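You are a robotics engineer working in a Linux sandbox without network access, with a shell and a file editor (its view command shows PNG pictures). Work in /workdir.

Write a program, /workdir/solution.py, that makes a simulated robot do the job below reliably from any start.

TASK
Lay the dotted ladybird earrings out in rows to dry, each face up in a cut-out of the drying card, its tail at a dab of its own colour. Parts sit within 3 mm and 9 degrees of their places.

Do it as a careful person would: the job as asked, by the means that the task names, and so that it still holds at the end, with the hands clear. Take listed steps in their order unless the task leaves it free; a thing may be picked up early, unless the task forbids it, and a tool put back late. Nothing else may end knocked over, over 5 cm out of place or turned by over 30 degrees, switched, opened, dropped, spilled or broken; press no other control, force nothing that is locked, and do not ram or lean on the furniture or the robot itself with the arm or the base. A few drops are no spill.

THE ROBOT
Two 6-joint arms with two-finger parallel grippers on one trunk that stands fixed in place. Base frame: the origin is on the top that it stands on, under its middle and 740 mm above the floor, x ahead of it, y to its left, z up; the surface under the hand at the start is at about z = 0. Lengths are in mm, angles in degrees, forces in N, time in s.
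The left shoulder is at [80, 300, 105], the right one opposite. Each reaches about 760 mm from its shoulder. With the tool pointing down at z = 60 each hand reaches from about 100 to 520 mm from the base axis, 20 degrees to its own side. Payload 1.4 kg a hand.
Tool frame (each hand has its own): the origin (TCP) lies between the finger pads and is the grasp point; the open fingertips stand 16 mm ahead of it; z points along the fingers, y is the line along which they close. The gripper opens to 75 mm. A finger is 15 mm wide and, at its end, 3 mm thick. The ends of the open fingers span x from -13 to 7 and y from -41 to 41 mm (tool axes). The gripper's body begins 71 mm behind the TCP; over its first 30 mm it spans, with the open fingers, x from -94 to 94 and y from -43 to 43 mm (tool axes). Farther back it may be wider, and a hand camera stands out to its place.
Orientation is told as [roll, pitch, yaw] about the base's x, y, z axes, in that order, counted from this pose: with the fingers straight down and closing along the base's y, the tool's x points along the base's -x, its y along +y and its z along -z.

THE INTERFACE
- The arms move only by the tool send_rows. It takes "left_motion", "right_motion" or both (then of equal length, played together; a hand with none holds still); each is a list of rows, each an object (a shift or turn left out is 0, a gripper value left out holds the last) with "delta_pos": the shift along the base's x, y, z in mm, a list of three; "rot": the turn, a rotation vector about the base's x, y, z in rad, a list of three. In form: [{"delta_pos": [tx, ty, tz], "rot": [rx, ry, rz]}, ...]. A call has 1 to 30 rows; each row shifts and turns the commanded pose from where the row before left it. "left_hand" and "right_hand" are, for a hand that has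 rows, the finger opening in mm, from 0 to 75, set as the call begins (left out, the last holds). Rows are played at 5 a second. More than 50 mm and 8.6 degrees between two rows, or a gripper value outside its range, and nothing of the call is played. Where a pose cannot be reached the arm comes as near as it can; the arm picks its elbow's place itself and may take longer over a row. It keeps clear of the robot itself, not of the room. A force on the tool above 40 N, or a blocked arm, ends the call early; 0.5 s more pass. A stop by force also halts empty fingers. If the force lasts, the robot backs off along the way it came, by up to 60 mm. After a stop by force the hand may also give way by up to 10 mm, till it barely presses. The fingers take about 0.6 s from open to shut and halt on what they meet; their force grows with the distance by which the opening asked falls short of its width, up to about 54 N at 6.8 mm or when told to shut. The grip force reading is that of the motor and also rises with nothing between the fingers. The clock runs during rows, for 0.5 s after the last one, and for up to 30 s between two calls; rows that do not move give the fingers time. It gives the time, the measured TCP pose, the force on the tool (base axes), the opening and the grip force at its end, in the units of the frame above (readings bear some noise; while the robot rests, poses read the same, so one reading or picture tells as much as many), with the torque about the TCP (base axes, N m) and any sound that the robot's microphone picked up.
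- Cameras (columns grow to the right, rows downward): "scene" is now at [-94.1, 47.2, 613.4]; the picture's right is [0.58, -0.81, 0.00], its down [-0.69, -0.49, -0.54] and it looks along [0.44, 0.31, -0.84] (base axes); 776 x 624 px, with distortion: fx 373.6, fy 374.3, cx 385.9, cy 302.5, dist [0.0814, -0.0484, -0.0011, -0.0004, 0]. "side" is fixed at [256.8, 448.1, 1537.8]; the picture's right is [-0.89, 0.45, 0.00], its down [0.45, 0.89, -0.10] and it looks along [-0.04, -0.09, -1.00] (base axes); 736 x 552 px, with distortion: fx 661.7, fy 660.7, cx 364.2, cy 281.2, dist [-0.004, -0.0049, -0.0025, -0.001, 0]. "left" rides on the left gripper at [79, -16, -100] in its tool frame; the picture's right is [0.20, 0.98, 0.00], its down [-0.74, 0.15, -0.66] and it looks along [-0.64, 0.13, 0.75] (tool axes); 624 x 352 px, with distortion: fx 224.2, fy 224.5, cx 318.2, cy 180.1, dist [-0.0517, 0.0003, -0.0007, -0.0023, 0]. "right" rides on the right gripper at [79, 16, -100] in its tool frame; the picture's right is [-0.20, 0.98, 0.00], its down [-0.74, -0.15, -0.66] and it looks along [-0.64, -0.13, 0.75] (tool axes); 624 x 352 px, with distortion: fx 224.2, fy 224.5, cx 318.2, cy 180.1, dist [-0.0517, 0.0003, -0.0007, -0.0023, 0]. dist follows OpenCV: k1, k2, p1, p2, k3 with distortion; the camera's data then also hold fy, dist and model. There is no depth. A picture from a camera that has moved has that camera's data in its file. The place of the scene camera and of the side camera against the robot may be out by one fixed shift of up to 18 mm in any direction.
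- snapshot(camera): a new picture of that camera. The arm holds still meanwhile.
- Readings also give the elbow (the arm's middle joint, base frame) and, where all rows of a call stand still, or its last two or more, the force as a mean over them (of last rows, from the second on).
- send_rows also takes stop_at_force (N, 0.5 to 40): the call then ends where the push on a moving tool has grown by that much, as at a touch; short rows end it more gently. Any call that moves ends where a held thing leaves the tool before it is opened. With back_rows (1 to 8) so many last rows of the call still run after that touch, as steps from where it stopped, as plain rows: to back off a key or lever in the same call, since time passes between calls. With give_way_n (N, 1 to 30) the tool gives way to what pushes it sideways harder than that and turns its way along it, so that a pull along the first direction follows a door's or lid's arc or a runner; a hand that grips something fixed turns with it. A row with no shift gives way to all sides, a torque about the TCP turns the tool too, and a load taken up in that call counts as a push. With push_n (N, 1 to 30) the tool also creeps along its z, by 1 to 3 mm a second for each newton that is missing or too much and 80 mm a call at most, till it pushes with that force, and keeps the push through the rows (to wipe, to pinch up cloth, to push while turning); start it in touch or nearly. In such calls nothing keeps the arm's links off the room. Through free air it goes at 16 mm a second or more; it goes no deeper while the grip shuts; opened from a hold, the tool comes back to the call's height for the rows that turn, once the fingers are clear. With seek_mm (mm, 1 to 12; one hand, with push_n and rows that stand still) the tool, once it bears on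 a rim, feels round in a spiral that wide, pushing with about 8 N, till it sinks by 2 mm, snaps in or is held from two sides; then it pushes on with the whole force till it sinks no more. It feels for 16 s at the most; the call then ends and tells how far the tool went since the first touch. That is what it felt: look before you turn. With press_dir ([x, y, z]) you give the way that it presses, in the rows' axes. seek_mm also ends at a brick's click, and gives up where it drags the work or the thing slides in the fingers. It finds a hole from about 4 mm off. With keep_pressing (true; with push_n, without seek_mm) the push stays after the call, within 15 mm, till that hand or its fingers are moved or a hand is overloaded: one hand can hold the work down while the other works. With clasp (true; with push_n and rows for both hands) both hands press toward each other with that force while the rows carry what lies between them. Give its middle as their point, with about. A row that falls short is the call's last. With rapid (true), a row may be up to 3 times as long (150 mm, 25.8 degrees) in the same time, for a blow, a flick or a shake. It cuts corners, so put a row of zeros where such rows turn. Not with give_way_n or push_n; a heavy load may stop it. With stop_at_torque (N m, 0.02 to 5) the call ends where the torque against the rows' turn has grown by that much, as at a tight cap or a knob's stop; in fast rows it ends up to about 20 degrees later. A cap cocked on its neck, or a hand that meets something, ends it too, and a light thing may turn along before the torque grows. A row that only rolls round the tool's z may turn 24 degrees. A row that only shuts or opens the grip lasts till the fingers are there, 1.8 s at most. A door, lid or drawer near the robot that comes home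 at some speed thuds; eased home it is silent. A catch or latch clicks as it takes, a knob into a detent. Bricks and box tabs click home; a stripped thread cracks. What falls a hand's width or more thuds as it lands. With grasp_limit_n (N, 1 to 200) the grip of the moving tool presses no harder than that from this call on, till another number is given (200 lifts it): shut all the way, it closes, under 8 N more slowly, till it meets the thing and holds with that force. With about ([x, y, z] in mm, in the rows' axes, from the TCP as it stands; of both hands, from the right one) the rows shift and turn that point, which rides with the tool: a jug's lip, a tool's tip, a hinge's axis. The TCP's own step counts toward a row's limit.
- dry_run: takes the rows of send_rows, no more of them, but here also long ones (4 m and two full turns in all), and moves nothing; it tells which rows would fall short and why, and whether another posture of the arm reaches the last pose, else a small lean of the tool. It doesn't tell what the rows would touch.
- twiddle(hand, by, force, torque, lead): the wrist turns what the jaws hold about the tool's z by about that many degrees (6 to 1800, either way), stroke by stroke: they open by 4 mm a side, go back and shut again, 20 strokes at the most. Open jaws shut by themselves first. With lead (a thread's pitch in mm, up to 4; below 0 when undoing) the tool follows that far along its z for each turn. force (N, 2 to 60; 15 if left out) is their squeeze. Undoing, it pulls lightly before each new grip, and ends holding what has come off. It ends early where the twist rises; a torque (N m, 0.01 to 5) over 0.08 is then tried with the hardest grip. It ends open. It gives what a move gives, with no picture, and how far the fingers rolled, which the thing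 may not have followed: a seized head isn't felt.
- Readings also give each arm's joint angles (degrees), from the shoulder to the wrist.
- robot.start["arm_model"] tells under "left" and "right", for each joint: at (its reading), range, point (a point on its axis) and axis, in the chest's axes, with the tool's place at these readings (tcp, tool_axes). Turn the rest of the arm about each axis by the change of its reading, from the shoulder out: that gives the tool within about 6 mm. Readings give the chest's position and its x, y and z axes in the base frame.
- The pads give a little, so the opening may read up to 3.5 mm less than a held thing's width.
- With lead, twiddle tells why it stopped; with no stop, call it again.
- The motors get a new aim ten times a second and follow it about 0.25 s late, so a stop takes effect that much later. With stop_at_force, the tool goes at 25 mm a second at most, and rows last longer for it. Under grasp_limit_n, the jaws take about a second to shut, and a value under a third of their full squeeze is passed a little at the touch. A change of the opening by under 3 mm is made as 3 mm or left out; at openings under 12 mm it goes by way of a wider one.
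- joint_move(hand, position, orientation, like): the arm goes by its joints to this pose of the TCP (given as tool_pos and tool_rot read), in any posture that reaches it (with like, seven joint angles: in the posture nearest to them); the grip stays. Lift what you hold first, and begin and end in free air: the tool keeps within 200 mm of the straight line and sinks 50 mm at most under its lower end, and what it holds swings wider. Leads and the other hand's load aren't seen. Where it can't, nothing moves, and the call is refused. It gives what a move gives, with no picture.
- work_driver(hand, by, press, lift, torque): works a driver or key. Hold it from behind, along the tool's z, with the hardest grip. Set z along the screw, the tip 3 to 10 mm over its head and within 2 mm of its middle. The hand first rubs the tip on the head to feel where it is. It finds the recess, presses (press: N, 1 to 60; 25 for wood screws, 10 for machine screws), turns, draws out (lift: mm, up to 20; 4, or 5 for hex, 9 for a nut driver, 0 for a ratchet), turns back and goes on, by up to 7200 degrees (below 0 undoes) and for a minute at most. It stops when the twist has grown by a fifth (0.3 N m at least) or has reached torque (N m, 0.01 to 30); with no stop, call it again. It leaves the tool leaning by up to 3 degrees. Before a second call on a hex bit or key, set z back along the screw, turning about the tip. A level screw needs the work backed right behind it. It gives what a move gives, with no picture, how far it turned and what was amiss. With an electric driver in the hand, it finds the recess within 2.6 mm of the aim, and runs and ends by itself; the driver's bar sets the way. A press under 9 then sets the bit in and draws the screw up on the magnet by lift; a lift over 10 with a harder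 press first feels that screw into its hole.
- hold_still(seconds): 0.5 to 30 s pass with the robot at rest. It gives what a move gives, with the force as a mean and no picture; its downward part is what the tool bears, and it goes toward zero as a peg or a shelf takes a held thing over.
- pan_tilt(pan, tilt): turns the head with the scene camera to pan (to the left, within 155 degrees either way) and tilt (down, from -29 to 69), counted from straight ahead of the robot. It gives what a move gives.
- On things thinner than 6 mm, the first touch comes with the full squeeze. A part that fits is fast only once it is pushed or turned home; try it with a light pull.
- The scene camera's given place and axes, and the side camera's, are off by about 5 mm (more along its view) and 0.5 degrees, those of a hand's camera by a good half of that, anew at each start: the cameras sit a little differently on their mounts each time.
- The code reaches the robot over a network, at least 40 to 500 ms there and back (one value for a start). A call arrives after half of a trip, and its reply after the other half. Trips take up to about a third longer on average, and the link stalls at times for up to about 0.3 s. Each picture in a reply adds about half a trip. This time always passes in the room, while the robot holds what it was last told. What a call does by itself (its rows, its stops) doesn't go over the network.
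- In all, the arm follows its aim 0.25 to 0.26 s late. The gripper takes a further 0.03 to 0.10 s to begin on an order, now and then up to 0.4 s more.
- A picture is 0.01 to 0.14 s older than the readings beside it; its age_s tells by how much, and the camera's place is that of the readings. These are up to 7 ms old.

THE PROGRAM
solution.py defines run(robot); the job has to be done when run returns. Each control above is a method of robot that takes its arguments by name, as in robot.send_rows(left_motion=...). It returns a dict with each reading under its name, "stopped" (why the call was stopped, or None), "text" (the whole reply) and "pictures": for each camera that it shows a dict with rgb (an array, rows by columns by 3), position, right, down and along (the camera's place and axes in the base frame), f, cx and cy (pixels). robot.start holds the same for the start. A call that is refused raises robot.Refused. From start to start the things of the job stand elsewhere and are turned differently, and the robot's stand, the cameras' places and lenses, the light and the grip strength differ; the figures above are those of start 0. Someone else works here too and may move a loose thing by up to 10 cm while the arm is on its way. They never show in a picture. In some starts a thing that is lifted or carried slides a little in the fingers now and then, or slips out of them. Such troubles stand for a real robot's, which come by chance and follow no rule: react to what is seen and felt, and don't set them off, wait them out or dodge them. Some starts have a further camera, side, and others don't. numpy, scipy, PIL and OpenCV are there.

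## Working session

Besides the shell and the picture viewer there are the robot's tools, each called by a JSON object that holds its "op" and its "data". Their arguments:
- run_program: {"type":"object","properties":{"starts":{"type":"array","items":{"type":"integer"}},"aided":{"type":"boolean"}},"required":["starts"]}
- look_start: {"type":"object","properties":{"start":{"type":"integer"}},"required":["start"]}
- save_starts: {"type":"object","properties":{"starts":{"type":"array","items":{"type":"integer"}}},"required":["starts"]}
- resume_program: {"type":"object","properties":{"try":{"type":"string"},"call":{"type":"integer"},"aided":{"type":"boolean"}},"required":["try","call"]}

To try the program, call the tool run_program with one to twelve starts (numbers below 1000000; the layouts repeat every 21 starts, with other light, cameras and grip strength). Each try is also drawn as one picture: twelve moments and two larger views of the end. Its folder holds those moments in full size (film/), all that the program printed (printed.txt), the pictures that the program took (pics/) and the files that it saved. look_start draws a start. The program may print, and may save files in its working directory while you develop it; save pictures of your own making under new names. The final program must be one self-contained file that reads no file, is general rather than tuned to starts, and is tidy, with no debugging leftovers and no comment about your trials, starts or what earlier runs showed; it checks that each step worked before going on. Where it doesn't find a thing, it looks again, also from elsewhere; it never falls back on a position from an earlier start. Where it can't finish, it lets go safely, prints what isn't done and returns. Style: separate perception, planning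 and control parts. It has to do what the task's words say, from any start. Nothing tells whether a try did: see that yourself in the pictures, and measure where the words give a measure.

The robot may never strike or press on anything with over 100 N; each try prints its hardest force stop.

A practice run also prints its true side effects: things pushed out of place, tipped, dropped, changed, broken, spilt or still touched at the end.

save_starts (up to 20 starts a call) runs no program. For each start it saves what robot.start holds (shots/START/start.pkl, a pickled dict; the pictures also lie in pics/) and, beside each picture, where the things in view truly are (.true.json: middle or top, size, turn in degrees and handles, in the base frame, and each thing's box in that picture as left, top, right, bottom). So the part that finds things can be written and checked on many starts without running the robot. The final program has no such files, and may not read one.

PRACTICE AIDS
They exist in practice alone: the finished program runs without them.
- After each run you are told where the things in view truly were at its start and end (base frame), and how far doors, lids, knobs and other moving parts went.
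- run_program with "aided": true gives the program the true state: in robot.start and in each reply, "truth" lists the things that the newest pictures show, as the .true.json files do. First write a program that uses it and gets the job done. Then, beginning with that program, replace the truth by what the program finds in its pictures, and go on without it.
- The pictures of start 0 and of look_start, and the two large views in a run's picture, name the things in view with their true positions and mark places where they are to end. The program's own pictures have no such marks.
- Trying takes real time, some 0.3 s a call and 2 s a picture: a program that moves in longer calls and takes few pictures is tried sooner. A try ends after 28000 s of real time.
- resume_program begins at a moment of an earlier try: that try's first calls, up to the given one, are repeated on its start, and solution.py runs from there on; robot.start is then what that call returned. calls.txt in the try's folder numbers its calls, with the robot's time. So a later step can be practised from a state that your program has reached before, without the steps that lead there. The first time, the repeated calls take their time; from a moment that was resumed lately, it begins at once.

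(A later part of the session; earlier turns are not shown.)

```bash
cd /workdir; cat dev/h10.py dev/x8.py dev/h8.py dev/h3.py dev/ed.py dev/trace.py dev/build.sh dev/t.sh
```

```text
exec(open('/workdir/dev/load.py').read())
exec(open('/workdir/dev/x8.py').read().split('def true_of')[0])
R=Run('021_start19');job=with_room(R,72);pl=job.planner;a=job.arms[1];e=[x for x in job.scene.loose if x.colour==0][0]
print(deg(a.model.numbers[:6]),a.model.numbers[a.model.STAND],e.place[:3,3])
def parts(arm,links):
    centres,radii=pl.bulk(arm,links,0.)
    count=len(radii)-len(FORE_SPHERES)-2
    hand=apply(inverse(arm.kinematics.frames(links)[0]),centres[:,:count])
    foot=arm.kinematics.base*(1,1,0)
    D=dict(upper=to_segment(hand,*UPPER_ARM[:2])-UPPER_ARM[2]-radii[:count],sh=np.linalg.norm(hand,axis=-1)-SHOULDER_RADIUS-radii[:count],stand=to_segment(centres,foot+STAND[0],foot+STAND[1])-STAND[2]-radii,ball=to_segment(centres,foot+(0,0,104),foot+(0,0,106))-57-radii)
    return {k:(round(v.min()),int(v.argmin())) for k,v in D.items()}

def terms(q):
    cen,rr=pl.bulk(a,a.model.true_joints(q),30.);cen=apply(a.model.stand,cen);room=job.scene.room;c=room.clearance(cen)-rr
    return 'robot',pl.robot_clearance(a,q,30.).round(),'room',c.min(-1).round(),c.argmin(-1),'work',pl.work_clearance(cen,rr,e).round(),'slack',deg(a.kinematics.slack(q)).round()
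for off,leans in ((23,(0,)),(25,(0,)),(25,(10,-10)),(25,(20,-20)),(25,(30,-30))):
    N=np.array([(t,p,l) for t in range(0,360,15) for p in (-38,-29,-20,-10,0,10,20,29,33) for l in leans]);G=np.array([tip_pose(*rad(n),off,0) for n in N])
    r=pl.grasp_risk(a,e.place@G,e);print(off,leans)
    for i in np.argsort(r)[:4]:
        q=a.model.solve(np.array([e.place@G[i],raised(e.place@G[i],36)]));print('   ',N[i],'%.1f'%r[i],*terms(q),parts(a,q[1:]),(apply(G[i],-WRIST_TO_TCP[None])[0]-(off,0,0))[:2].round())

def tip_pose(turn, pitch, lean, x, z):
    axes = axis_turn(2, turn) @ axis_turn(1, pitch) @ axis_turn(0, lean) @ TOOL_DOWN
    corners = np.array([(a, b, TIP_DEPTH) for a in (-6.2, 6.0) for b in (-3, 3)]) @ axes.T
    w = np.exp(-(corners[:, 2] - corners[:, 2].min()) / 1.0); low = w @ corners / w.sum()
    return pose(axes, np.array([x - low[0], -low[1], z - corners[:, 2].min()]))

def true_of(e, job):
    T = ST["truth"] or []; c = [(t["centre"], t["yaw"], t["tilt"]) for t in T if "lady" in t["name"] and np.hypot(*(np.array(t["centre"][:2]) - apply(e.place, np.array([[11., 0, 0]]))[0, :2])) < 25]
    return c[0] if c else None

def drag(self, arm, e, grip, shift, press):
    self.go(arm, raised(e.place @ grip, HOVER))
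    if not self.scene.find_earring(self.look(arm), e): raise Setback("lost")
    place = e.place; arm.set_fingers(0.0)
    arm.slide(raised(place @ grip, 4), rehearse=True)
    arm.settle(lambda: (inverse(grip), raised(place, 4)), self.PICK_TOLERANCE, 6)
    arm.touch_down(place @ grip)
    start = arm.tool; tr("contact", arm.miss(arm.links, inverse(grip), place) * KK)
    self.look(arm)
    lag = arm.lag.copy()
    arm.slide(raised(start, -press), 6.0); arm.lag = lag.copy()
    arm.slide(pose(place=(*shift, -press)) @ start, 5.0); arm.lag = lag.copy()
    got = (arm.tool - start)[:3, 3]
    arm.slide(raised(arm.tool, HOVER)); arm.set_fingers(OPEN)
    e.place = pose(place=(*got[:2], 0)) @ place; want = e.place
    ok = self.scene.find_earring(self.look(arm), e)
    return ok, got, pose_step(inverse(want) @ e.place) * KK, (e.place - place)[:2, 3]

def trial(self, arm, e, rng, kind):
    pl = self.planner; sc = self.scene
    for _ in range(300):
        if kind in ("hook", "dome"):
            a = (rad(rng.uniform(0, 360)), rad(rng.choice([0, 20, 29, -20, -35])), rad(rng.choice([0, 15, -15] if kind == "hook" else [0, 30, -30, 42, -42])))
            grip = tip_pose(*a, *((23, 0) if kind == "hook" else (0, 9.5)))
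            way = yaw_of(e.place) + rad(rng.uniform(-50, 50)) if kind == "hook" else rng.uniform(0, 6.28)
            shift = 45 * np.array([np.cos(way), np.sin(way)]); end = pose(place=(*shift, 0)) @ e.place
            P = apply(end, np.array([[0, 0, 0], [30., 0, 0]]))
            if sc.from_card(P).min() < 22 or cdist(P, sc.others(e)[:, :3, 3]).min() < 40 or sc.room.clearance(P).min() < 30: continue
            if pl.grasp_risk(arm, np.array([e.place @ grip, end @ grip]), e).max() < 7: break
        else:
            a = (rad(rng.choice([0, 180]) + rng.choice([52, -52, 65, -65, 78, -78, 90] if kind == "skew" else [0, 13, -26, 39, 65])), rad(rng.choice([0, 20, 29, -20] if kind == "skew" else [-38, -45])))
            grip = grasp_pose(*a)
            if pl.grasp_risk(arm, (e.place @ grip)[None], e).max() < 9: break
    else: return
    a = np.degrees(a).round().tolist(); before = e.place
    if kind in ("hook", "dome"):
        press = float(rng.choice([2, 5]))
        r = drag(self, arm, e, grip, shift, press); tr("RESULT", kind, a, "way", round(np.degrees(wrapped(way - yaw_of(before)))), "press", press, r[0], "tool", r[1], "moved %.0f" % np.linalg.norm(r[3]), "off", r[2][[0, 1, 5]])
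    else:
        if not self.pick(arm, e, grip): return tr("RESULT", kind, a, "moved")
        op, h = arm.opening, arm.held; tt = [(t["centre"][2], t["tilt"]) for t in ST["truth"] if "lady" in t["name"] and t["centre"][2] > 20]
        self.put_down(arm, e, before); ok = sc.find_earring(self.look(arm), e)
        tr("RESULT", kind, a, "op", op, "true", tt, "held", (pose_step(grip @ h) * KK)[[0, 1, 2, 5]], ok, (pose_step(inverse(before) @ e.place) * KK)[[0, 1, 5]])

def short_test(robot, arm):
    k = arm.kinematics
    q = k.joints(pose(axis_turn(1, rad(20)) @ TOOL_DOWN, (k.base[0] + 110, k.base[1] * 1.25, 55)))
    def send(tag, rows):
        r = robot.send_rows(**{arm.hand + "_motion": rows}); arm.note(r)
        tr("SHORT", tag, r[arm.hand + "_tool_pos"], r[arm.hand + "_tool_rot"], r["stopped"], [l for l in r["text"].split("\n") if "reach" in l or "command" in l])
    arm.glide(q); z = [{"delta_pos": [0, 0, 0]}] * 3
    send("rest", z); send("in 70", [{"delta_pos": [-7, 0, 0]}] * 10 + z); send("stay", z); send("out 70", [{"delta_pos": [7, 0, 0]}] * 10 + z)
    send("in-out 70", [{"delta_pos": [-7, 0, 0]}] * 10 + [{"delta_pos": [7, 0, 0]}] * 10 + z)

def rise_with(self, arm, earring):
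    if not 12 < arm.opening < 25: raise Setback("the fingers didn't close on the earring %s" % arm.opening)
    arm.slide(raised(arm.tool, HOVER))
    held = fit_held(self.look(arm), arm.model.mount, arm.held, earring.colour)
    if held is not None: arm.held = held
Job.rise_with = rise_with
RELEASE = 30.
def work(self):
    first = self.scene_picture(self.robot.start["pictures"]["scene"])
    for arm in self.arms:
        arm.glide(np.r_[arm.links[0], HOME[1:]], OPEN); arm.glide(HOME); arm.park()
    self.survey([first])
    arm = min(self.arms, key=lambda arm: apart(pose(place=arm.kinematics.base), self.scene.card)); self.use(arm)
    rng = np.random.default_rng(int(abs(self.scene.card[0, 3]) * 100)); n = 0
    E = sorted(self.scene.loose, key=lambda e: abs(np.linalg.norm(e.place[:2, 3] - arm.kinematics.base[:2]) - 280))[:5]
    for kind in ("hook", "dome", "skew", "steep", "hook", "dome"):
        for e in E:
            if ST["call"] > 520 or e not in self.scene.loose: continue
            try:
                if not e.checked:
                    self.go(arm, self.planner.view(arm, e.place[:3, 3], self.VIEW_HEIGHTS[0])[1]); self.scene.find_earring(self.look(arm), e)
                if e.checked: trial(self, arm, e, rng, kind)
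            except Setback as s:
                tr("RESULT", kind, "SETBACK", s); e.checked = False
                if arm.held is not None: self.let_go(arm, e)
                self.rise(arm); arm.set_fingers(OPEN)
    self.reach(arm, HOME, OPEN); short_test(self.robot, arm)
Job.work = work
exec(open('/workdir/dev/h3.py').read().split("if __name__=='__main__':\n  P7")[0])
def st(x):
    if x is None:return 'None'
    m=x.grasp[:3,:3]@TOOL_DOWN
    return "%s %s(%.0f,%.0f) cost %.1f slot %s spot %s"%(x.arm.hand,"DRAG" if x.dragged else "g",deg(np.arctan2(-m[0,1],m[1,1])),deg(np.arctan2(-m[2,0],m[2,2])),x.cost,x.slot,x.spot is not None and x.spot[:2,3].round())
for s in map(int,sys.argv[1:]):
    job=layout(s);pl=job.planner;print('==',s);tt=[];tv=[];nrel=0
    for a in job.arms:a.parked=False;a.read=a.command=PARK
    for e in [e for e in job.scene.loose if job.scene.open_slots(e.colour).size]:
        t=time.time();v=[pl.view(a,e.place[:3,3],job.VIEW_HEIGHTS[0]) for a in job.arms];tv.append(time.time()-t);v=min(v,key=lambda v:v[0])
        t=time.time();x=pl.transfer(e);tt.append(time.time()-t);nrel+=x is not None and x.slot is None
        if x is None or x.cost>16 or x.dragged or v[2]>4 or any(e is m for m in job.missed):print('  ',COLOURS[e.colour][0],e.place[:2,3].round(),round(deg(yaw_of(e.place))),'view %.1f risk %.1f'%(v[0],v[2]),'| pick %.1f'%pl.pick_costs(e,e.place).min(),st(x))
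    print('   relays',nrel,'time view %.2f transfer %.2f max %.2f'%(np.mean(tv),np.mean(tt),max(tt)))
exec(open('/workdir/dev/r2.py').read().split("if __name__")[0])
def layout(s):
    """job with surveyed room, true earrings"""
    if s!=10:
        R=Run(sorted(glob.glob('/workdir/runs/01[789]_start%d'%s))[-1].split('/')[-1]);P=[R.pic(k) for k in (1,2,3)];job=Job(FakeRobot(R.start));first=job.scene_picture(R.start['pictures']['scene'])
        for a in job.arms:a.read=a.command=PARK;a.parked=True
        for p in P:p.pose=p.read_pose
        job.scene.find_card(P);job.scene.survey(P,[first])
        T=list({(e['name'],tuple(e['centre'])):e for e in R.start['truth']+sum((p.truth for p in P),[])}.values())
    else: job,P,T,ok=offline_job('014_start10' if s==10 else '013_start%d'%s)
    T=list({(e['name'],tuple(e['centre'])):e for e in T+truth_of(s) if 'lady' in e['name'] or 'card' in e['name']}.values())
    sc=job.scene;E,W=true_earrings(sc,T);U=[]
    for e in E:
        if all(apart(e.place,u.place)>8 for u in U):U.append(e)
    if s==4:U.append(Earring(W@flat_pose(136,362,rad(-170)),1,True))
    job.missed=[e for e in U if all(apart(e.place,l.place)>15 for l in sc.loose)];job.listed=sc.loose;sc.loose=U
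    for a in job.arms:a.calibrated=True;a.model.numbers=a.model.USUAL.copy();a.model.numbers[a.model.STAND[:2]]=(W[:3,:3]@np.r_[a.kinematics.base[:2],0]+W[:3,3])[:2]-a.kinematics.base[:2];a.model.adopt(a.model.numbers)
    job.W=W;return job
def gset(skews,pitches,leans=(0,)):
    e,s,p,l=(g.ravel() for g in np.meshgrid((0,180),skews,pitches,leans));G=grasp_pose(rad(e+s),rad(p))
    G=G@pose(place=TIP)@pose(axis_turn(0,rad(l)))@pose(place=-TIP);G=pose(place=np.c_[0*l,0*l,15*np.abs(np.sin(rad(l)))])@G
    return G,np.c_[e,s,p,l]
if __name__=='__main__':
  P7=(0,10,-10,20,-20,29,-29);S7=(0,13,-13,26,-26,39,-39);SA=S7+(52,-52,65,-65,78,-78,90)
  sets=[gset(S7,P7),gset(SA,P7),gset(SA,P7+(35,-38,-47)),gset(SA,P7+(35,-38),(0,10,-10))]
  for s in map(int,sys.argv[1:]):
    job=layout(s);pl=job.planner;print('==',s,len(job.scene.loose),np.array(job.scene.room.walls),pose_step(job.W)[:2],'missed',[e.place[:2,3].round().tolist() for e in job.missed])
    for e in job.scene.loose:
        out=[]
        for k,(G,N) in enumerate(sets):
            r=np.array([pl.grasp_risk(a,e.place@G,e) for a in job.arms]);h,i=np.unravel_index(r.argmin(),r.shape);out.append('%s%s %.0f n%d'%('LR'[h],tuple(N[i].tolist()),r.min(),(r<12).sum()))
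            if k==0 and r.min()<5:break
        if len(out)>1:print('  ',COLOURS[e.colour][0],e.place[:2,3].round(),round(deg(yaw_of(e.place))),' | '.join(out))
def edit(p,pairs):
    p='/workdir/src/'+p;s=open(p).read()
    for a,b in pairs:
        if isinstance(a,tuple):
            i=s.index(a[0]);j=s.index(a[1],i) if a[1] else len(s);s=s[:i]+b+s[j:]
        else:
            assert s.count(a)==1,(p,a,s.count(a));s=s.replace(a,b)
    open(p,'w').write(s)


# ---- development only ----
import pickle, time, traceback
np.set_printoptions(suppress=True, linewidth=190, precision=2)
LOG, TR, T0, ST = [], open("trace.txt", "w"), time.time(), dict(call=0, pic=0, t=0, depth=0, truth=None, job=None)
KK = np.array([1, 1, 1, 57.3, 57.3, 57.3])
def tr(*a):
    print("%4d p%3d %5.0fs" % (ST["call"], ST["pic"], ST["t"]), " " * ST["depth"], *a, file=TR, flush=True)
def fp(m): return "(%.0f %.0f %.0f %.0f°)" % (*m[:3, 3], np.degrees(yaw_of(m)))
def show(x):
    if isinstance(x, Arm): return x.hand
    if isinstance(x, Earring): return "%s%s%s h%d" % (COLOURS[x.colour], fp(x.place), "c" * x.checked, x.handled)
    if isinstance(x, EarringFit): return "fit p%.2f s%.2f c%d" % (x.pattern, x.score, x.colour)
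    if isinstance(x, Transfer):
        m = x.grasp[:3, :3] @ TOOL_DOWN
        return "T[%s %s(%.0f,%.0f) cost %.1f slot %s spot %s]" % (x.arm.hand, "DRAG" if x.dragged else "g", np.degrees(np.arctan2(-m[0, 1], m[1, 1])), np.degrees(np.arctan2(-m[2, 0], m[2, 2])), x.cost, x.slot, x.spot is not None and fp(x.spot))
    if isinstance(x, np.ndarray) and x.shape == (4, 4): return fp(x)
    if isinstance(x, Picture): return "pic"
    if isinstance(x, float): return "%.2f" % x
    if isinstance(x, Exception): return repr(x)
    if isinstance(x, (list, tuple)) and len(x) < 6: return "[" + ",".join(show(y) for y in x) + "]"
    return str(x)[:60] if not callable(x) else "fn"
def wrap(owner, name, before=True, after=False):
    f = getattr(owner, name) if owner else globals()[name]
    def g(*a, **k):
        args = a[1:] if owner else a
        if before: tr(name, *map(show, args))
        ST["depth"] += 1; t = time.process_time()
        try: r = f(*a, **k)
        except Exception as e:
            tr("!", name, repr(e)); raise
        finally: ST["depth"] -= 1
        if after: tr(name, "->", show(r), "%.1fs" % (time.process_time() - t))
        return r
    if owner: setattr(owner, name, g)
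    else: globals()[name] = g
for n in "survey inspect pick drag seat put_down empty_hand search check_card calibrate lay_out look_round".split(): wrap(Job, n)
wrap(Planner, "transfer", False, True); wrap(Scene, "is_seated", False, True)
_scan = Scene.scan
def scan(self, p, place):
    n = len(self.loose); _scan(self, p, place); tr("scan", place.round(), [show(e) for e in self.loose[n:]])
Scene.scan = scan
_fe = Scene.find_earring
def fe(self, p, e):
    t = time.process_time(); r = _fe(self, p, e); tr("find_earring ->", r, show(e), "%.1fs" % (time.process_time() - t)); return r
Scene.find_earring = fe
_settle = Arm.settle
def settle(self, aim, tol, tries):
    ms = []
    def aim2():
        grip, goal = aim(); ms.append(self.miss(self.links, grip, goal)); return grip, goal
    try: return _settle(self, aim2, tol, tries)
    finally:
        LOG.append(("settle", ST["call"], ms))
        if ms: tr("settle", len(ms) - 1, ms[0] * KK, ms[-1] * KK)
Arm.settle = settle
_held = fit_held
def fit_held(p, mount, held, colour):
    r = _held(p, mount, held, colour); d = None if r is None else pose_step(inverse(held) @ r) * KK
    LOG.append(("held", ST["pic"], held, r))
    if d is None or abs(d[:2]).max() > .6 or abs(d[5]) > 2: tr("held change", d)
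    return r
_cal = ArmModel.calibrate
def cal(self, views, card, tips=None):
    r = _cal(self, views, card, tips)
    if tips is not None: tr("cal", r, (self.numbers - self.USUAL) / self.SPREAD); LOG.append(("cal", ST["pic"], views, card, tips, self.numbers))
    return r
ArmModel.calibrate = cal
_sv = Scene.survey
def sv(self, pics, extra):
    _sv(self, pics, extra); tr("card", fp(self.card), "dabs", "".join("rygw?"[d] for d in self.dabs), "walls", np.array(self.room.walls), "loose", len(self.loose), " ".join("%s%.0f,%.0f" % ("rygw"[e.colour], *e.place[:2, 3]) for e in self.loose))
Scene.survey = sv
_bal = Scene.balance
def bal(self, p, cam):
    _bal(self, p, cam); job = ST["job"]
    LOG.append(("pic", ST["pic"], dict(call=ST["call"], cam=cam, pose=p.pose, read_pose=p.read_pose, neutral=p.neutral, focal=p.focal, centre=p.centre, dist=p.dist, card=self.card, filled=self.filled.copy(), votes=self.votes.copy(), head=self.head.numbers,
        loose=[(e.place, e.colour, e.checked, e.handled) for e in self.loose], truth=ST["truth"],
        arms=[dict(read=a.read, command=a.command, numbers=a.model.numbers, held=a.held, opening=a.opening, parked=a.parked, calibrated=a.calibrated) for a in job.arms])))
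Scene.balance = bal
_init = Job.__init__
def init(self, robot): ST["job"] = self; _init(self, robot)
Job.__init__ = init
CAP = 1200
class Proxy:
    def __init__(self, robot): self.robot, self.start, self.Refused = robot, robot.start, robot.Refused; ST["truth"] = robot.start.get("truth")
    def __getattr__(self, name):
        def call(**k):
            if ST["call"] > CAP: raise KeyboardInterrupt("cap")
            r = getattr(self.robot, name)(**k); ST["call"] += 1; ST["t"] = r.get("t", ST["t"])
            if r.get("pictures"): ST["pic"] += 1; ST["truth"] = r.get("truth")
            if r.get("stopped") or "out of reach" in r["text"] or "fall short" in r["text"]: tr("REPLY", name, r["text"] if name == "dry_run" else (r.get("stopped"), [l for l in r["text"].split("\n") if "force" in l or "reach" in l]))
            if name == "send_rows": LOG.append(("move", ST["call"], {a: b for a, b in r.items() if a not in ("text", "truth", "pictures")}, [a.command for a in ST["job"].arms]))
            if "sound" in r["text"] or "heard" in r["text"]: tr("SOUND", [l for l in r["text"].split("\n") if "sound" in l or "heard" in l])
            return r
        return call
_run = run
def run(robot):
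    LOG.append(("start", robot.start))
    try: _run(Proxy(robot))
    except BaseException: tr(traceback.format_exc()); print(traceback.format_exc()[-400:] if ST["call"] <= CAP else "CAP")
    finally:
        pickle.dump(LOG, open("log.pkl", "wb")); t = open("trace.txt").read()
        print("calls", ST["call"], "pics", ST["pic"], "real %.0f s" % (time.time() - T0), "cpu %.0f" % time.process_time(), {k: t.count(" " + k + " ") for k in ("pick", "drag", "seat", "put_down", "empty_hand", "search", "calibrate")})
#!/bin/bash
# usage: build.sh [extra files]  -> solution.py
cd /workdir; cat src/[0-8]*.py "$@" > solution.py; python3 -m py_compile solution.py && wc -l solution.py
#!/bin/bash
# t.sh RUN [width]: condensed trace
cut -c1-${2:-200} /workdir/runs/$1/trace.txt | grep -v "settle\|find_earring -> True\|survey\|is_seated -> True\|held change" | awk '/ card \(/{s=substr($0,index($0,"card"),12);if(s==l)next;l=s} /look_round$/{next} {sub(/^ *[0-9]+ /,"");sub(/ *[0-9]+s /," ");print}' | grep -v " seat \(left\|right\)\|pick \(left\|right\)"
```

```bash
cd /workdir; dev/t.sh 021_start19 170 | head -90; python3 dev/h10.py
```

```text
p  3   card (231 -42 10 -11°) dabs rryyggwwggwwrry? walls [  inf 427.5] loose 15 g288,295 g62,62 r348,-258 g52,-138 g495,-292 y360,185 r250,-268 r265,-338 y26
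p  3  calibrate right
p 14   cal [0.54 0.83 1.17 0.77 0.76 1.59 1.35 1.07 0.53 0.58 0.81] [ 0.14  0.32 -0.01  0.03  0.37 -0.53  0.07  0.16 -0.02 -0.04 -0.01 -0.62 -0.01 -0.55 -0.14
p 17  lay_out 0
p 17   inspect red(250 -268 0 0°) h0
p 18   transfer -> T[right g(-0,-0) cost 0.2 slot 13 spot False] 0.2s
p 36   inspect red(265 -338 0 0°) h0
p 37   transfer -> T[right g(180,20) cost 1.8 slot 12 spot False] 0.1s
p 51   inspect red(348 -258 0 0°) h0
p 52   transfer -> T[right g(-0,-10) cost 3.5 slot 1 spot False] 0.1s
p 60   search 0
p 64    scan [ 105. -210.    0.] []
p 65    scan [ 105. -240.    0.] []
p 66    scan [  75. -180.    0.] []
p 67    scan [  15. -255.    0.] []
p 68    scan [  45. -180.    0.] []
p 69    scan [ 135. -315.    0.] []
p 70    scan [  15. -210.    0.] []
p 71    scan [ 105. -345.    0.] ['red(112 -336 0 -5°) h0']
p 71   inspect red(112 -336 0 -5°) h0
p 72   transfer -> T[right DRAG(60,29) cost 29.0 slot None spot (149 -352 0 -4°)] 0.2s
p 72   REPLY dry_run right hand would fall short: row 14, 15 (row 14: the arm would meet the robot's body; short by 4.0 mm and 1.0 degrees; no clear posture r
p 72   REPLY dry_run right hand would fall short: row 25, 26, 27, 28, 29 (row 25: the arm would meet the robot's body; short by 4.0 mm and 2.0 degrees; no cle
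p 72   REPLY dry_run right hand would fall short: row 16, 17 (row 16: the arm would meet the robot's body; short by 3.0 mm and 1.0 degrees; no clear posture r
p 72   empty_hand right red(112 -336 0 -4°)c h1
p 72   transfer -> T[right DRAG(-15,33) cost 39.7 slot None spot (149 -352 0 -4°)] 0.2s
p 73   drag right red(113 -336 0 -3°) h2 (28 -1 17 165°) (149 -352 0 -4°)
p 73    REPLY dry_run right hand would fall short: row 3 (row 3: the arm would meet the robot's body; short by 5.0 mm and 0.0 degrees; another posture of the 
p 73    ! drag Unreachable('the arm would fall short')
p 73   empty_hand right red(113 -336 0 -3°) h3
p 73   inspect red(113 -336 0 -3°) h3
p 74   transfer -> T[right DRAG(-15,33) cost 50.5 slot None spot (149 -352 0 -4°)] 0.2s
p 75   drag right red(113 -336 0 -3°) h4 (28 -1 17 165°) (149 -352 0 -4°)
p 75    REPLY dry_run right hand would fall short: row 3 (row 3: the arm would meet the robot's body; short by 7.0 mm and 0.0 degrees; another posture of the 
p 75    ! drag Unreachable('the arm would fall short')
p 75   empty_hand right red(113 -336 0 -3°) h5
p 75   inspect red(113 -336 0 -3°) h5
p 76   transfer -> T[right DRAG(-15,33) cost 62.3 slot None spot (149 -352 0 -4°)] 0.2s
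p 77   drag right red(113 -336 0 -3°) h6 (28 -1 17 165°) (149 -352 0 -4°)
p 77    REPLY dry_run right hand would fall short: row 3 (row 3: the arm would meet the robot's body; short by 4.0 mm and 0.0 degrees; another posture of the 
p 77    ! drag Unreachable('the arm would fall short')
p 77   empty_hand right red(113 -336 0 -3°) h7
p 77   inspect red(113 -336 0 -3°) h7
p 78   transfer -> T[right DRAG(-15,33) cost 75.8 slot None spot (149 -352 0 -4°)] 0.2s
p 79   drag right red(112 -336 0 -4°) h8 (28 -1 17 165°) (149 -352 0 -4°)
p 79    REPLY dry_run right hand would fall short: row 3 (row 3: the arm would meet the robot's body; short by 7.0 mm and 0.0 degrees; another posture of the 
p 79    ! drag Unreachable('the arm would fall short')
p 79   empty_hand right red(112 -336 0 -4°) h9
p 79   inspect red(112 -336 0 -4°) h9
p 80   transfer -> T[right DRAG(-15,33) cost 92.6 slot None spot (149 -352 0 -4°)] 0.2s
p 81   drag right red(113 -336 0 -3°) h10 (28 -1 17 165°) (149 -352 0 -4°)
p 81    REPLY dry_run right hand would fall short: row 3 (row 3: the arm would meet the robot's body; short by 5.0 mm and 0.0 degrees; another posture of the 
p 81    ! drag Unreachable('the arm would fall short')
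p 81   empty_hand right red(113 -336 0 -3°) h11
p 81   search 0
p 85    scan [ 105. -210.    0.] []
p 86    scan [ 105. -240.    0.] []
p 87    scan [  75. -180.    0.] []
p 88    scan [  15. -255.    0.] []
p 89    scan [  45. -180.    0.] []
p 90    scan [ 135. -315.    0.] []
p 91    scan [ 105. -345.    0.] []
p 92    scan [  15. -345.    0.] []
p 93    scan [ -30. -330.    0.] []
p 94    scan [  90. -420.    0.] []
p 95    scan [-75. -45.   0.] []
p 96    scan [ -30. -465.    0.] []
p 97    scan [105. 180.   0.] []
p 98    scan [ 15. 210.   0.] []
p101    calibrate left
p112     cal [1.14 0.78 1.08 0.84 0.75 0.35 0.79 0.77 0.51 1.34 0.59] [-0.13  0.13  0.27  0.2  -0.19  0.57 -0.83  0.3  -0.4  -1.02 -0.23  0.28  0.12 -0.4  -0.
p116    scan [150. 300.   0.] []
p117    scan [120. 330.   0.] []
p118    scan [105. 360.   0.] []
p119    scan [ 15. 345.   0.] []
p120    scan [105. 405.   0.] []
p121    scan [  0. 390.   0.] []
p122    scan [120. 210.   0.] []
p123    scan [105. 240.   0.] []
p124    scan [165. 120.   0.] []
p125    scan [ 90. 150.   0.] []
p126    scan [135. 315.   0.] []
p127    scan [ 15. 255.   0.] []
p128    scan [240. 165.   0.] []
p129    scan [135.  30.   0.] []
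p130    scan [-15. 225.   0.] []
p131    scan [225. 285.   0.] []
p132    scan [ 15. 345.   0.] []
p133    scan [ 30. 105.   0.] []
p134    scan [285. 240.   0.] []
[ 0.27  0.32 -0.01  0.1   1.11 -1.58] [-8.02  2.83 -1.47  0.   -0.02] [ 112.13 -335.78    0.  ]
23 (0,)
    [60 29  0] 14.6 robot [-1. -1.] room [88. 88.] [2 2] work [ 7. 43.] slack [26. 15.] {'upper': (7, 34), 'sh': (3, 30), 'stand': (28, 3), 'ball': (12, 30)} [ 61. 105.]
    [270  33   0] 40.8 robot [ 3. 11.] room [-20. -20.] [37 37] work [ 5. 41.] slack [24. 14.] {'upper': (21, 27), 'sh': (18, 27), 'stand': (24, 12), 'ball': (28, 27)} [  -0. -131.]
    [270  29   0] 43.7 robot [4. 8.] room [-23. -23.] [37 37] work [ 7. 43.] slack [25. 15.] {'upper': (18, 27), 'sh': (15, 27), 'stand': (25, 12), 'ball': (24, 27)} [  -0. -122.]
    [300   0   0] 44.4 robot [4. 2.] room [-22. -22.] [37 37] work [18. 54.] slack [24. 20.] {'upper': (18, 27), 'sh': (5, 27), 'stand': (35, 10), 'ball': (14, 27)} [ 22. -38.]
25 (0,)
    [60 29  0] 12.9 robot [0. 1.] room [87. 87.] [2 2] work [ 7. 43.] slack [26. 15.] {'upper': (8, 34), 'sh': (5, 30), 'stand': (30, 3), 'ball': (14, 30)} [ 61. 105.]
    [345  33   0] 22.9 robot [-1.  7.] room [ 4. 15.] [37 37] work [ 5. 41.] slack [20. 11.] {'upper': (7, 34), 'sh': (39, 11), 'stand': (32, 2), 'ball': (46, 3)} [127. -34.]
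    [270  33   0] 42.0 robot [ 5. 12.] room [-22. -22.] [37 37] work [ 5. 41.] slack [25. 14.] {'upper': (22, 27), 'sh': (20, 27), 'stand': (26, 23), 'ball': (29, 27)} [  -0. -131.]
    [300   0   0] 42.9 robot [5. 4.] room [-23. -22.] [37 37] work [18. 54.] slack [24. 20.] {'upper': (19, 27), 'sh': (6, 27), 'stand': (37, 10), 'ball': (15, 27)} [ 22. -38.]
25 (10, -10)
    [45 20 10] 4.0 robot [10. 10.] room [65. 65.] [27 27] work [ 8. 44.] slack [24. 14.] {'upper': (19, 34), 'sh': (21, 30), 'stand': (29, 3), 'ball': (30, 30)} [90. 47.]
    [60 29 10] 5.2 robot [15.  8.] room [81. 81.] [34 34] work [ 4. 40.] slack [23. 13.] {'upper': (19, 30), 'sh': (18, 30), 'stand': (30, 3), 'ball': (27, 30)} [87. 89.]
    [45 29 10] 6.9 robot [ 7. 15.] room [71. 71.] [27 27] work [ 4. 40.] slack [22. 13.] {'upper': (15, 34), 'sh': (27, 15), 'stand': (30, 3), 'ball': (36, 15)} [107.  64.]
    [315   0 -10] 7.1 robot [12. 12.] room [12. 12.] [16 16] work [15. 51.] slack [27. 19.] {'upper': (21, 34), 'sh': (17, 14), 'stand': (37, 2), 'ball': (25, 34)} [ 53. -10.]
25 (20, -20)
    [45 20 20] 0.4 robot [25. 18.] room [52. 52.] [27 27] work [ 4. 40.] slack [21. 11.] {'upper': (29, 30), 'sh': (29, 15), 'stand': (30, 3), 'ball': (39, 15)} [110.  24.]
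    [30 10 20] 2.0 robot [15. 16.] room [22. 31.] [37 37] work [ 8. 44.] slack [23. 13.] {'upper': (23, 34), 'sh': (25, 15), 'stand': (31, 3), 'ball': (35, 15)} [ 90. -18.]
    [60 20 20] 2.1 robot [23. 13.] room [52. 52.] [34 34] work [ 4. 40.] slack [21. 11.] {'upper': (23, 30), 'sh': (25, 30), 'stand': (30, 3), 'ball': (34, 30)} [100.  52.]
    [45 10 20] 2.4 robot [22. 13.] room [48. 48.] [27 27] work [ 8. 44.] slack [22. 12.] {'upper': (24, 30), 'sh': (25, 15), 'stand': (30, 3), 'ball': (34, 30)} [91.  6.]
25 (30, -30)
    [330   0 -30] 0.3 robot [21. 19.] room [39. 39.] [16 16] work [ 6. 42.] slack [25. 15.] {'upper': (26, 34), 'sh': (23, 14), 'stand': (34, 2), 'ball': (29, 34)} [83. 55.]
    [315   0 -30] 0.8 robot [26. 19.] room [23. 23.] [16 16] work [ 6. 42.] slack [23. 13.] {'upper': (28, 27), 'sh': (26, 14), 'stand': (35, 2), 'ball': (35, 14)} [94. 32.]
    [60  0 30] 1.1 robot [27. 19.] room [25. 25.] [34 34] work [ 6. 42.] slack [18.  8.] {'upper': (29, 30), 'sh': (32, 15), 'stand': (34, 3), 'ball': (42, 30)} [99. -6.]
    [330  10 -30] 1.4 robot [23. 24.] room [35. 35.] [16 16] work [ 3. 39.] slack [23. 13.] {'upper': (25, 34), 'sh': (27, 14), 'stand': (31, 2), 'ball': (36, 14)} [102.  44.]
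```

```bash
cd /workdir; cat src/35_room.py src/40_model.py; cat dev/load.py
```

```text
# ======================================================================================
# Perception: the table and what stands on it
# ======================================================================================

TABLE_MIDDLE, TABLE_HALF = np.array([300.0, 0.0]), np.array([420.0, 930.0])


def robot_cover(camera, capsules, bases, margin=14.0):
    """A test of which points, given in the frame of a camera at this pose, the robot hides."""
    spheres = [(centre, radius) for a, b, radius in capsules
               for centre in apply(inverse(camera), np.linspace(a, b, int(np.linalg.norm(b - a) / radius) + 2))]

    def hidden(points):
        rays = points / np.linalg.norm(points, axis=-1, keepdims=True)
        places = apply(camera, points)
        behind = np.zeros(points.shape[:-1], bool)
        for centre, radius in spheres:
            if centre @ centre > (2 * radius + margin) ** 2:
                behind |= rays @ centre > np.sqrt(centre @ centre - (radius + margin) ** 2)
        for base in bases:
            behind |= to_box(places[..., :2] - base[:2], PLATE_HALF) < margin
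        return behind

    return hidden


def table_colour(picture, card=None):
    """The colour of the bare table in a picture, beside the card if that is known; None if none shows."""
    points = np.mgrid[0:440:10, -800:800:10, 0:1].reshape(3, -1).T.astype(float)
    if card is not None:
        points = points[to_box(apply(inverse(card), points)[:, :2], CARD_HALF) > 15]
    seen = apply(inverse(picture.pose), points)
    seen = seen[picture.shows(seen)]
    seen = seen[np.argsort(np.linalg.norm(seen, axis=1))[:max(400, len(seen) // 2)]]
    return np.median(sample(picture.rgb, picture.pixels(seen)), 0) if len(seen) > 30 else None


def paints(rgb):
    """How much white-balanced colours look red, yellow and green; about 1 for a match."""
    red, green, blue = np.moveaxis(rgb, -1, 0)
    excess = np.stack([(red - 1.45 * np.maximum(green, blue)) / 0.35, (np.minimum(red, 1.25 * green) - 2 * blue) / 0.3,
                       (green - np.maximum(red, blue)) / 0.3], -1)
    return np.clip(excess / (rgb.max(-1, keepdims=True) + 0.15), 0, 1.3)


def find_spots(top):
    """Places in a top view that look like an earring's body, with their colours, the clearest first."""
    radius = round(19 / top.scale)
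    ring = disk(radius) - np.pad(disk(radius - 1), 1)
    ground = ndimage.percentile_filter(top.blurred(top.rgb[..., 1], 2.0), 88, footprint=ring)
    coloured = paints(top.rgb)
    strengths = np.dstack([top.blurred(coloured, 4.5) - 1.3 * top.blurred(coloured, 18.0),
                           2.5 * (top.blurred(top.rgb.min(-1), 3.5) / np.maximum(ground, 0.5) - 1)])
    strength = np.where(ndimage.binary_erosion(top.valid, disk(4 / top.scale)), strengths.max(-1), 0)
    peaks = (strength == cv2.dilate(strength, disk(14 / top.scale))) & (strength > 0.24)
    order = np.argsort(-strength[peaks])
    return list(zip(top.points[peaks][order], strengths[peaks].argmax(-1)[order]))


def lies_on_table(top, place):
    """Whether bare table surrounds this place."""
    ring = top.cells(place + 21 * axis_turn(2, np.arange(24) * np.pi / 12)[:, :, 0])
    rgb = top.rgb[ring][top.valid[ring]]
    level = rgb.mean(-1) + 1e-3
    plain = (np.abs(rgb / level[:, None] - 1).max(-1) < 0.14) & (level > 0.55) & (level < 1.4)
    return len(rgb) > 6 and plain.mean() > 0.65


class Room:
    """How far points are from all that may stand up from the table, as the scene camera saw it.

    Whatever isn't bare table is taken to rise as high as it can without hiding bare table behind it.
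    Overhangs can't be told from one viewpoint, so the far upper part of the room counts as wall.
    """

    CELL, HEIGHT = 8.0, 720.0
    OVERHANG = np.array([470.0, 350.0])

    def __init__(self, top, eye, card, spots):
        self.walls = [self.find_wall(top, side) for side in (-1, 1)]
        self.top, self.taken = top, self.find_taken(top, card, spots)
        self.corner = np.r_[top.corner, 0.0]
        axes = [np.arange(low, low + size, self.CELL)
                for low, size in zip(self.corner, np.r_[2 * TABLE_HALF, self.HEIGHT])]
        points = np.stack(np.meshgrid(*axes, indexing="ij"), -1)
        shadows = eye + (points - eye) * (eye[2] / np.maximum(eye[2] - points[..., 2:], 1.0))
        rows, columns = top.cells(shadows)
        backed = self.taken[rows, columns] | (np.abs(shadows[..., :2] - TABLE_MIDDLE) > TABLE_HALF).any(-1)
        solid = np.logical_and.accumulate(backed, -1)
        self.distances = self.CELL * (ndimage.distance_transform_edt(~solid) - ndimage.distance_transform_edt(solid)
                                      + solid - 0.5)

    @staticmethod
    def find_wall(top, side):
        """How far to this side a straight edge runs along the whole table."""
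        light = np.log(top.blurred(top.rgb.mean(-1), 2.5) + 0.04)
        usable = ndimage.binary_erosion(top.valid, iterations=3) & (top.points[..., 0] < 620)
        drop = np.where(usable, side * (np.roll(light, 1, 0) - np.roll(light, -1, 0)), 0)
        drop = ndimage.maximum_filter1d(drop, 3, 0)
        y = side * top.points[:, 0, 1]
        edge = ((drop > 0.06).sum(1) > np.maximum(0.6 * usable.sum(1), 150 / top.scale)) & (y > 380)
        return y[edge].min() + top.scale if edge.any() else np.inf

    def find_taken(self, top, card, spots):
        """The cells of the top view that are cut off from the bare table round the card."""
        light = np.log(top.blurred(top.rgb, 2.0) + 0.08)
        slopes = np.hypot(*np.gradient(light, top.scale, axis=(0, 1))).max(-1)
        seam = ndimage.maximum_filter(top.source, 5) != ndimage.minimum_filter(top.source, 5)
        level = top.rgb.mean(-1)
        marks = top.valid & ((slopes > 0.03) & ~seam | (np.ptp(light, axis=-1) > 0.35) | (level < 0.45))
        from_card = to_box(apply(inverse(card), top.points)[..., :2], CARD_HALF)
        marks &= from_card > 20
        for place in spots:
            marks &= np.linalg.norm(top.points[..., :2] - place[:2], axis=-1) > 22
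        parts, count = ndimage.label(cv2.dilate(marks.astype(np.uint8), disk(4 / top.scale)))
        large = [max(r.stop - r.start, c.stop - c.start) * top.scale > 55 for r, c in ndimage.find_objects(parts)]
        marks &= np.r_[False, large][parts]
        x, y = top.points[..., 0], top.points[..., 1]
        marks |= ~top.valid & (x > 260)
        within = (y > -self.walls[0]) & (y < self.walls[1]) & (x > -40)
        gap = disk(18 / top.scale)
        parts, _ = ndimage.label(within & (cv2.dilate(marks.astype(np.uint8), gap) == 0))
        free = np.isin(parts, parts[(from_card < 0) & (parts > 0)])
        return (cv2.dilate(free.astype(np.uint8), gap) == 0) & within

    def clearance(self, points):
        at = (points - self.corner) / self.CELL
        return ndimage.map_coordinates(self.distances, np.moveaxis(at, -1, 0), order=1, mode="nearest")

    def wall_clearance(self, points):
        before = self.OVERHANG - points[..., ::2]
        return np.min([self.walls[1] - points[..., 1], self.walls[0] + points[..., 1],
                       np.linalg.norm(np.maximum(before, 0), axis=-1) + np.minimum(before.max(-1), 0)], 0)

    def is_table(self, points):
        return ~self.taken[self.top.cells(points)] & (self.wall_clearance(points) > 10) & (points[..., 0] > -90)


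# ======================================================================================
# Perception: where the hands and the cameras truly are
# ======================================================================================

def read_tool(reading, hand):
    turn = Rotation.from_euler("xyz", reading[hand + "_tool_rot"], degrees=True).as_matrix()
    return pose(turn @ TOOL_DOWN, reading[hand + "_tool_pos"])


class HeadModel:
    """The scene camera's pose, corrected for its seat and height so that its pictures agree."""

    SPREAD = np.r_[5, 5, 8, rad([0.5] * 3), 10]
    VIEW_NOISE = np.r_[1.0, 1.0, 1.5, rad([0.3, 0.3, 0.15])]

    def __init__(self):
        self.numbers = np.zeros(7)

    def camera(self, read_pose):
        return raised(read_pose @ step_pose(self.numbers[:6]), self.numbers[6])

    def calibrate(self, views):
        """Fit the numbers to views of the card, each (the camera's pose as read, the card as seen)."""
        read, seen = (np.array(part) for part in zip(*views))
        first = levelled(read[0] @ seen[0], CARD_TOP)

        def residuals(x):
            self.numbers = self.SPREAD * x[:7]
            misses = pose_step(inverse(first @ flat_pose(*x[7:])) @ self.camera(read) @ seen)
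            return np.r_[x[:7], (misses / self.VIEW_NOISE).ravel()]

        residuals(least_squares(residuals, np.zeros(10), loss="soft_l1", f_scale=2.0, max_nfev=30).x)


class ArmModel:
    """The true poses of one hand and its camera, from the joints as read and as commanded.

    Its numbers: the joints' zero offsets, their wind-up under the motors' pull, their sag
    under the hand's weight, the place and lean of the stand, and the camera's seat.
    "True" means true to the table as the scene camera shows it.
    """

    OFFSET, WIND_UP, SAG, STAND, SEAT = np.split(np.arange(28), [6, 12, 17, 22])
    USUAL = np.r_[np.zeros(6), 0.45, 0.075, 0.09, 0.16, 0.12, 0.11,
                  rad([0.0015, 0.0011, 0.0057, 0.0057, 0.0057]), np.zeros(11)]
    SPREAD = np.r_[rad([2, 1, 1, 3, 3, 3]), 0.15, 0.04, 0.04, 0.06, 0.06, 0.06,
                   rad([0.001, 0.001, 0.003, 0.003, 0.003]), 14, 14, 3, rad([0.7, 0.7]),
                   [2.5] * 3, rad([0.25] * 3)]
    VIEW_NOISE = np.r_[[0.5] * 3, rad([0.1] * 3)]
    HAND_MIDDLE = np.array([-40.0, 0.0, -100.0])

    def __init__(self, start, hand):
        self.kinematics = Kinematics(start, hand)
        self.read_mount = inverse(read_tool(start, hand)) @ Picture(start["pictures"][hand]).read_pose
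        self.adopt(self.USUAL)

    def adopt(self, numbers):
        self.numbers = numbers
        self.mount = self.read_mount @ step_pose(numbers[self.SEAT])
        foot = pose(place=self.kinematics.base * (1, 1, 0))
        self.stand = foot @ step_pose(np.r_[numbers[self.STAND], 0]) @ inverse(foot)

    def links(self, read, command):
        """The joints' angles behind their springs."""
        return read - self.numbers[self.WIND_UP] * (command - read)

    def levers(self, links):
        """The lever of the hand's weight about each joint but the first."""
        upper, fore, wrist, tool = self.kinematics.frames(links)
        middle = apply(tool, self.HAND_MIDDLE[None])[..., 0, :]
        centre = apply(tool, -WRIST_TO_TCP[None])[..., 0, :]
        axes = [(frame[..., :3, 3], frame[..., :3, 1]) for frame in (upper, fore, wrist)]
        axes += [(centre, wrist[..., :3, 0]), (centre, tool[..., :3, 2])]
        return np.stack([np.cross(middle - point, axis)[..., 2] for point, axis in axes], -1)

    def true_joints(self, links):
        joints = links + self.numbers[self.OFFSET]
        joints[..., 1:] += self.numbers[self.SAG] * self.levers(links)
        return joints

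    def tool(self, links):
        return self.stand @ self.kinematics.tool(self.true_joints(links))

    def solve(self, tool):
        """The links' angles for true tool poses."""
        wanted = self.kinematics.joints(inverse(self.stand) @ tool)
        links = wanted - self.numbers[self.OFFSET]
        for _ in range(2):
            links = links + wanted - self.true_joints(links)
        return links

    def calibrate(self, views, card, fingertips=None):
        """Fit the numbers to views of the card, each (read, command, the card as seen), and to the
        fingertips as seen; returns the root mean square miss of each view, in noise units."""
        read, command, seen = (np.array(part) for part in zip(*views))

        def misses():
            told = card @ inverse(self.mount @ seen)
            return pose_step(inverse(self.tool(self.links(read, command))) @ told) / self.VIEW_NOISE

        def residuals(x):
            self.adopt(self.USUAL + self.SPREAD * x)
            tips = [] if fingertips is None else (apply(self.mount, fingertips[None])[0] - TIP) / 0.25
            return np.r_[x, tips, misses().ravel()]

        residuals(least_squares(residuals, (self.numbers - self.USUAL) / self.SPREAD,
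                                loss="soft_l1", f_scale=2.0, max_nfev=20, ftol=1e-3).x)
        return np.sqrt(np.mean(misses() ** 2, 1))
import glob,pickle,json,sys,time
for f in sorted(glob.glob('/workdir/src/[0-8]*.py')): exec(compile(open(f).read(),f,'exec'))
np.set_printoptions(suppress=True,linewidth=190,precision=2)
deg=np.degrees
def start_of(s): return pickle.load(open(f'/workdir/shots/{s}/start.pkl','rb'))
def truth_of(s):
    th={}
    for f in glob.glob(f'/workdir/shots/{s}/pics/*.true.json'):
        for t in json.load(open(f))['things']: th[(t['name'],tuple(t['centre']))]=t
    return list(th.values())
def save(im,name='a'): cv2.imwrite(f'/workdir/dev/{name}.png',np.clip(im,0,255).astype(np.uint8)[:,:,::-1])
def grid(ims,n):
    ims=list(ims)
    while len(ims)%n: ims.append(ims[0]*0)
    return np.vstack([np.hstack(ims[i:i+n]) for i in range(0,len(ims),n)])
def draw_fit(p,seen,size=200,txt='',mm=32):
    c=apply(seen,np.array([[9,0,3.]]));at=p.pixels(c)[0];r=mm*p.focal[0]/c[0,2];k=size/(2*r)
    M=np.array([[k,0,size/2-k*at[0]],[0,k,size/2-k*at[1]]]);im=np.ascontiguousarray(np.clip(cv2.warpAffine(p.rgb,M,(size,size),flags=cv2.INTER_CUBIC),0,255).astype(np.uint8))
    for P,col in((np.array([(x,s*y,8.5) for x,y,_,_ in MARKS[:3] for s in(-1,1)]),(0,255,255)),(HOOK,(0,80,255)),(np.array([[8.4,0,7.]]),(255,0,255))):
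        for u in p.pixels(apply(seen,P))*k+M[:,2]:cv2.circle(im,tuple(int(v) for v in u*16),16,col,-1,cv2.LINE_AA,4)
    for i,t in enumerate(txt.split('\n')):cv2.putText(im,t,(2,11+12*i),0,.38,(255,255,0))
    return im
def log_of(run): return pickle.load(open(glob.glob(f'/workdir/runs/{run}/log.pkl')[0] if glob.glob(f'/workdir/runs/{run}/log.pkl') else glob.glob(f'/workdir/runs/{run}*/log.pkl')[0],'rb'))
def pic_of(l):
    p=Picture.__new__(Picture);p.rgb=l[3].astype('f');p.focal,p.centre,p.dist,p.read_pose,p.pose=l[4:9];p.tool,p.mount,p.opening,p.tag=l[9],l[10],l[11],l[2];return p
class FakeRobot:
    def __init__(s,st): s.start=st
class Run:
    def __init__(s,name):
        s.dir=(glob.glob(f'/workdir/runs/{name}') or sorted(glob.glob(f'/workdir/runs/{name}*')))[0];s.log=pickle.load(open(s.dir+'/log.pkl','rb'));s.start=s.log[0][1]
        s.files=sorted((f for f in glob.glob(s.dir+'/pics/*.png') if not f.split('/')[-1].startswith('000_')),key=lambda f:int(f.split('/')[-1].split('_')[0]))
        s.info={l[1]:l[2] for l in s.log if l[0]=='pic'};s.trace=open(s.dir+'/trace.txt').read().split('\n')
    def job(s,i):
        d=s.info[i];j=Job(FakeRobot(s.start));sc=j.scene;sc.card,sc.filled,sc.votes,sc.head.numbers=d['card'],d['filled'].copy(),d['votes'].copy(),d['head'];sc.loose=[Earring(*e) for e in d['loose']]
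        for a,x in zip(j.arms,d['arms']):
            a.model.adopt(x['numbers']);a.read,a.command,a.held,a.opening,a.parked,a.calibrated=[x[k] for k in 'read command held opening parked calibrated'.split()]
        return j
    def pic(s,i):
        d=s.info[i];p=Picture.__new__(Picture);f=s.files[i-1] if i else s.dir+'/pics/000_scene.png';assert d['cam'] in f.split('/')[-1],(f,d['cam'])
        p.rgb=cv2.imread(f)[:,:,::-1].astype('f');p.focal,p.centre,p.dist,p.read_pose,p.pose,p.neutral=[d[k] for k in 'focal centre dist read_pose pose neutral'.split()];j=s.job(i);p.job=j;p.cam=d['cam'];p.truth=d['truth'];p.i=i
        if d['cam']=='scene':
            p.hidden=robot_cover(p.pose,[MAST]+[c for a in j.arms for c in arm_capsules(a.kinematics,a.links)],[a.kinematics.base for a in j.arms])
        else:
            p.arm=j.arms[d['cam']=='right'];p.hidden=hand_cover(p.arm.model.mount,p.arm.opening)
        return p
    def at(s,word): return [(int(l[6:].split()[0]),l) for l in s.trace if word in l and l[5:6]=='p']
def label(im,t):
    im=np.ascontiguousarray(np.clip(im,0,255).astype(np.uint8));cv2.putText(im,str(t),(3,14),0,.5,(255,255,0));return im
def true_card(T):
    c=[t for t in T or [] if 'card' in t['name']];return flat_pose(*c[0]['centre'][:2],rad(c[0]['yaw']+90),CARD_TOP) if c else None
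def true_ears(T):
    return [(flat_pose(*t['centre'][:2],rad(t['yaw']+90),t['centre'][2]-5)@pose(place=(-11,0,0)),COLOURS.index(t['name'].split()[0]),t) for t in T or [] if 'lady' in t['name']]
def set_pic(o):
    p=Picture.__new__(Picture);p.rgb=o['rgb'].astype('f');p.focal,p.centre,p.dist=o['lens'];p.pose,p.read_pose,p.neutral=o['pose'],o['read_pose'],o['neutral'];p.hidden=hand_cover(o['mount'],o['opening']);return p
def load_sets(pat='*'): return [o for f in sorted(glob.glob(f'/workdir/dev/sets/{pat}.pkl')) for o in pickle.load(open(f,'rb'))]
def with_room(R,i):
    """job at picture i, with the room from the last survey before it"""
    job=R.job(i);S=[k for k in R.info if 0<k<=i and R.info[k]['cam']=='scene'][-3:];L=job.scene.loose;job.scene.loose=[]
    job.scene.survey([R.pic(k) for k in S],[]);job.scene.loose=L;return job
```

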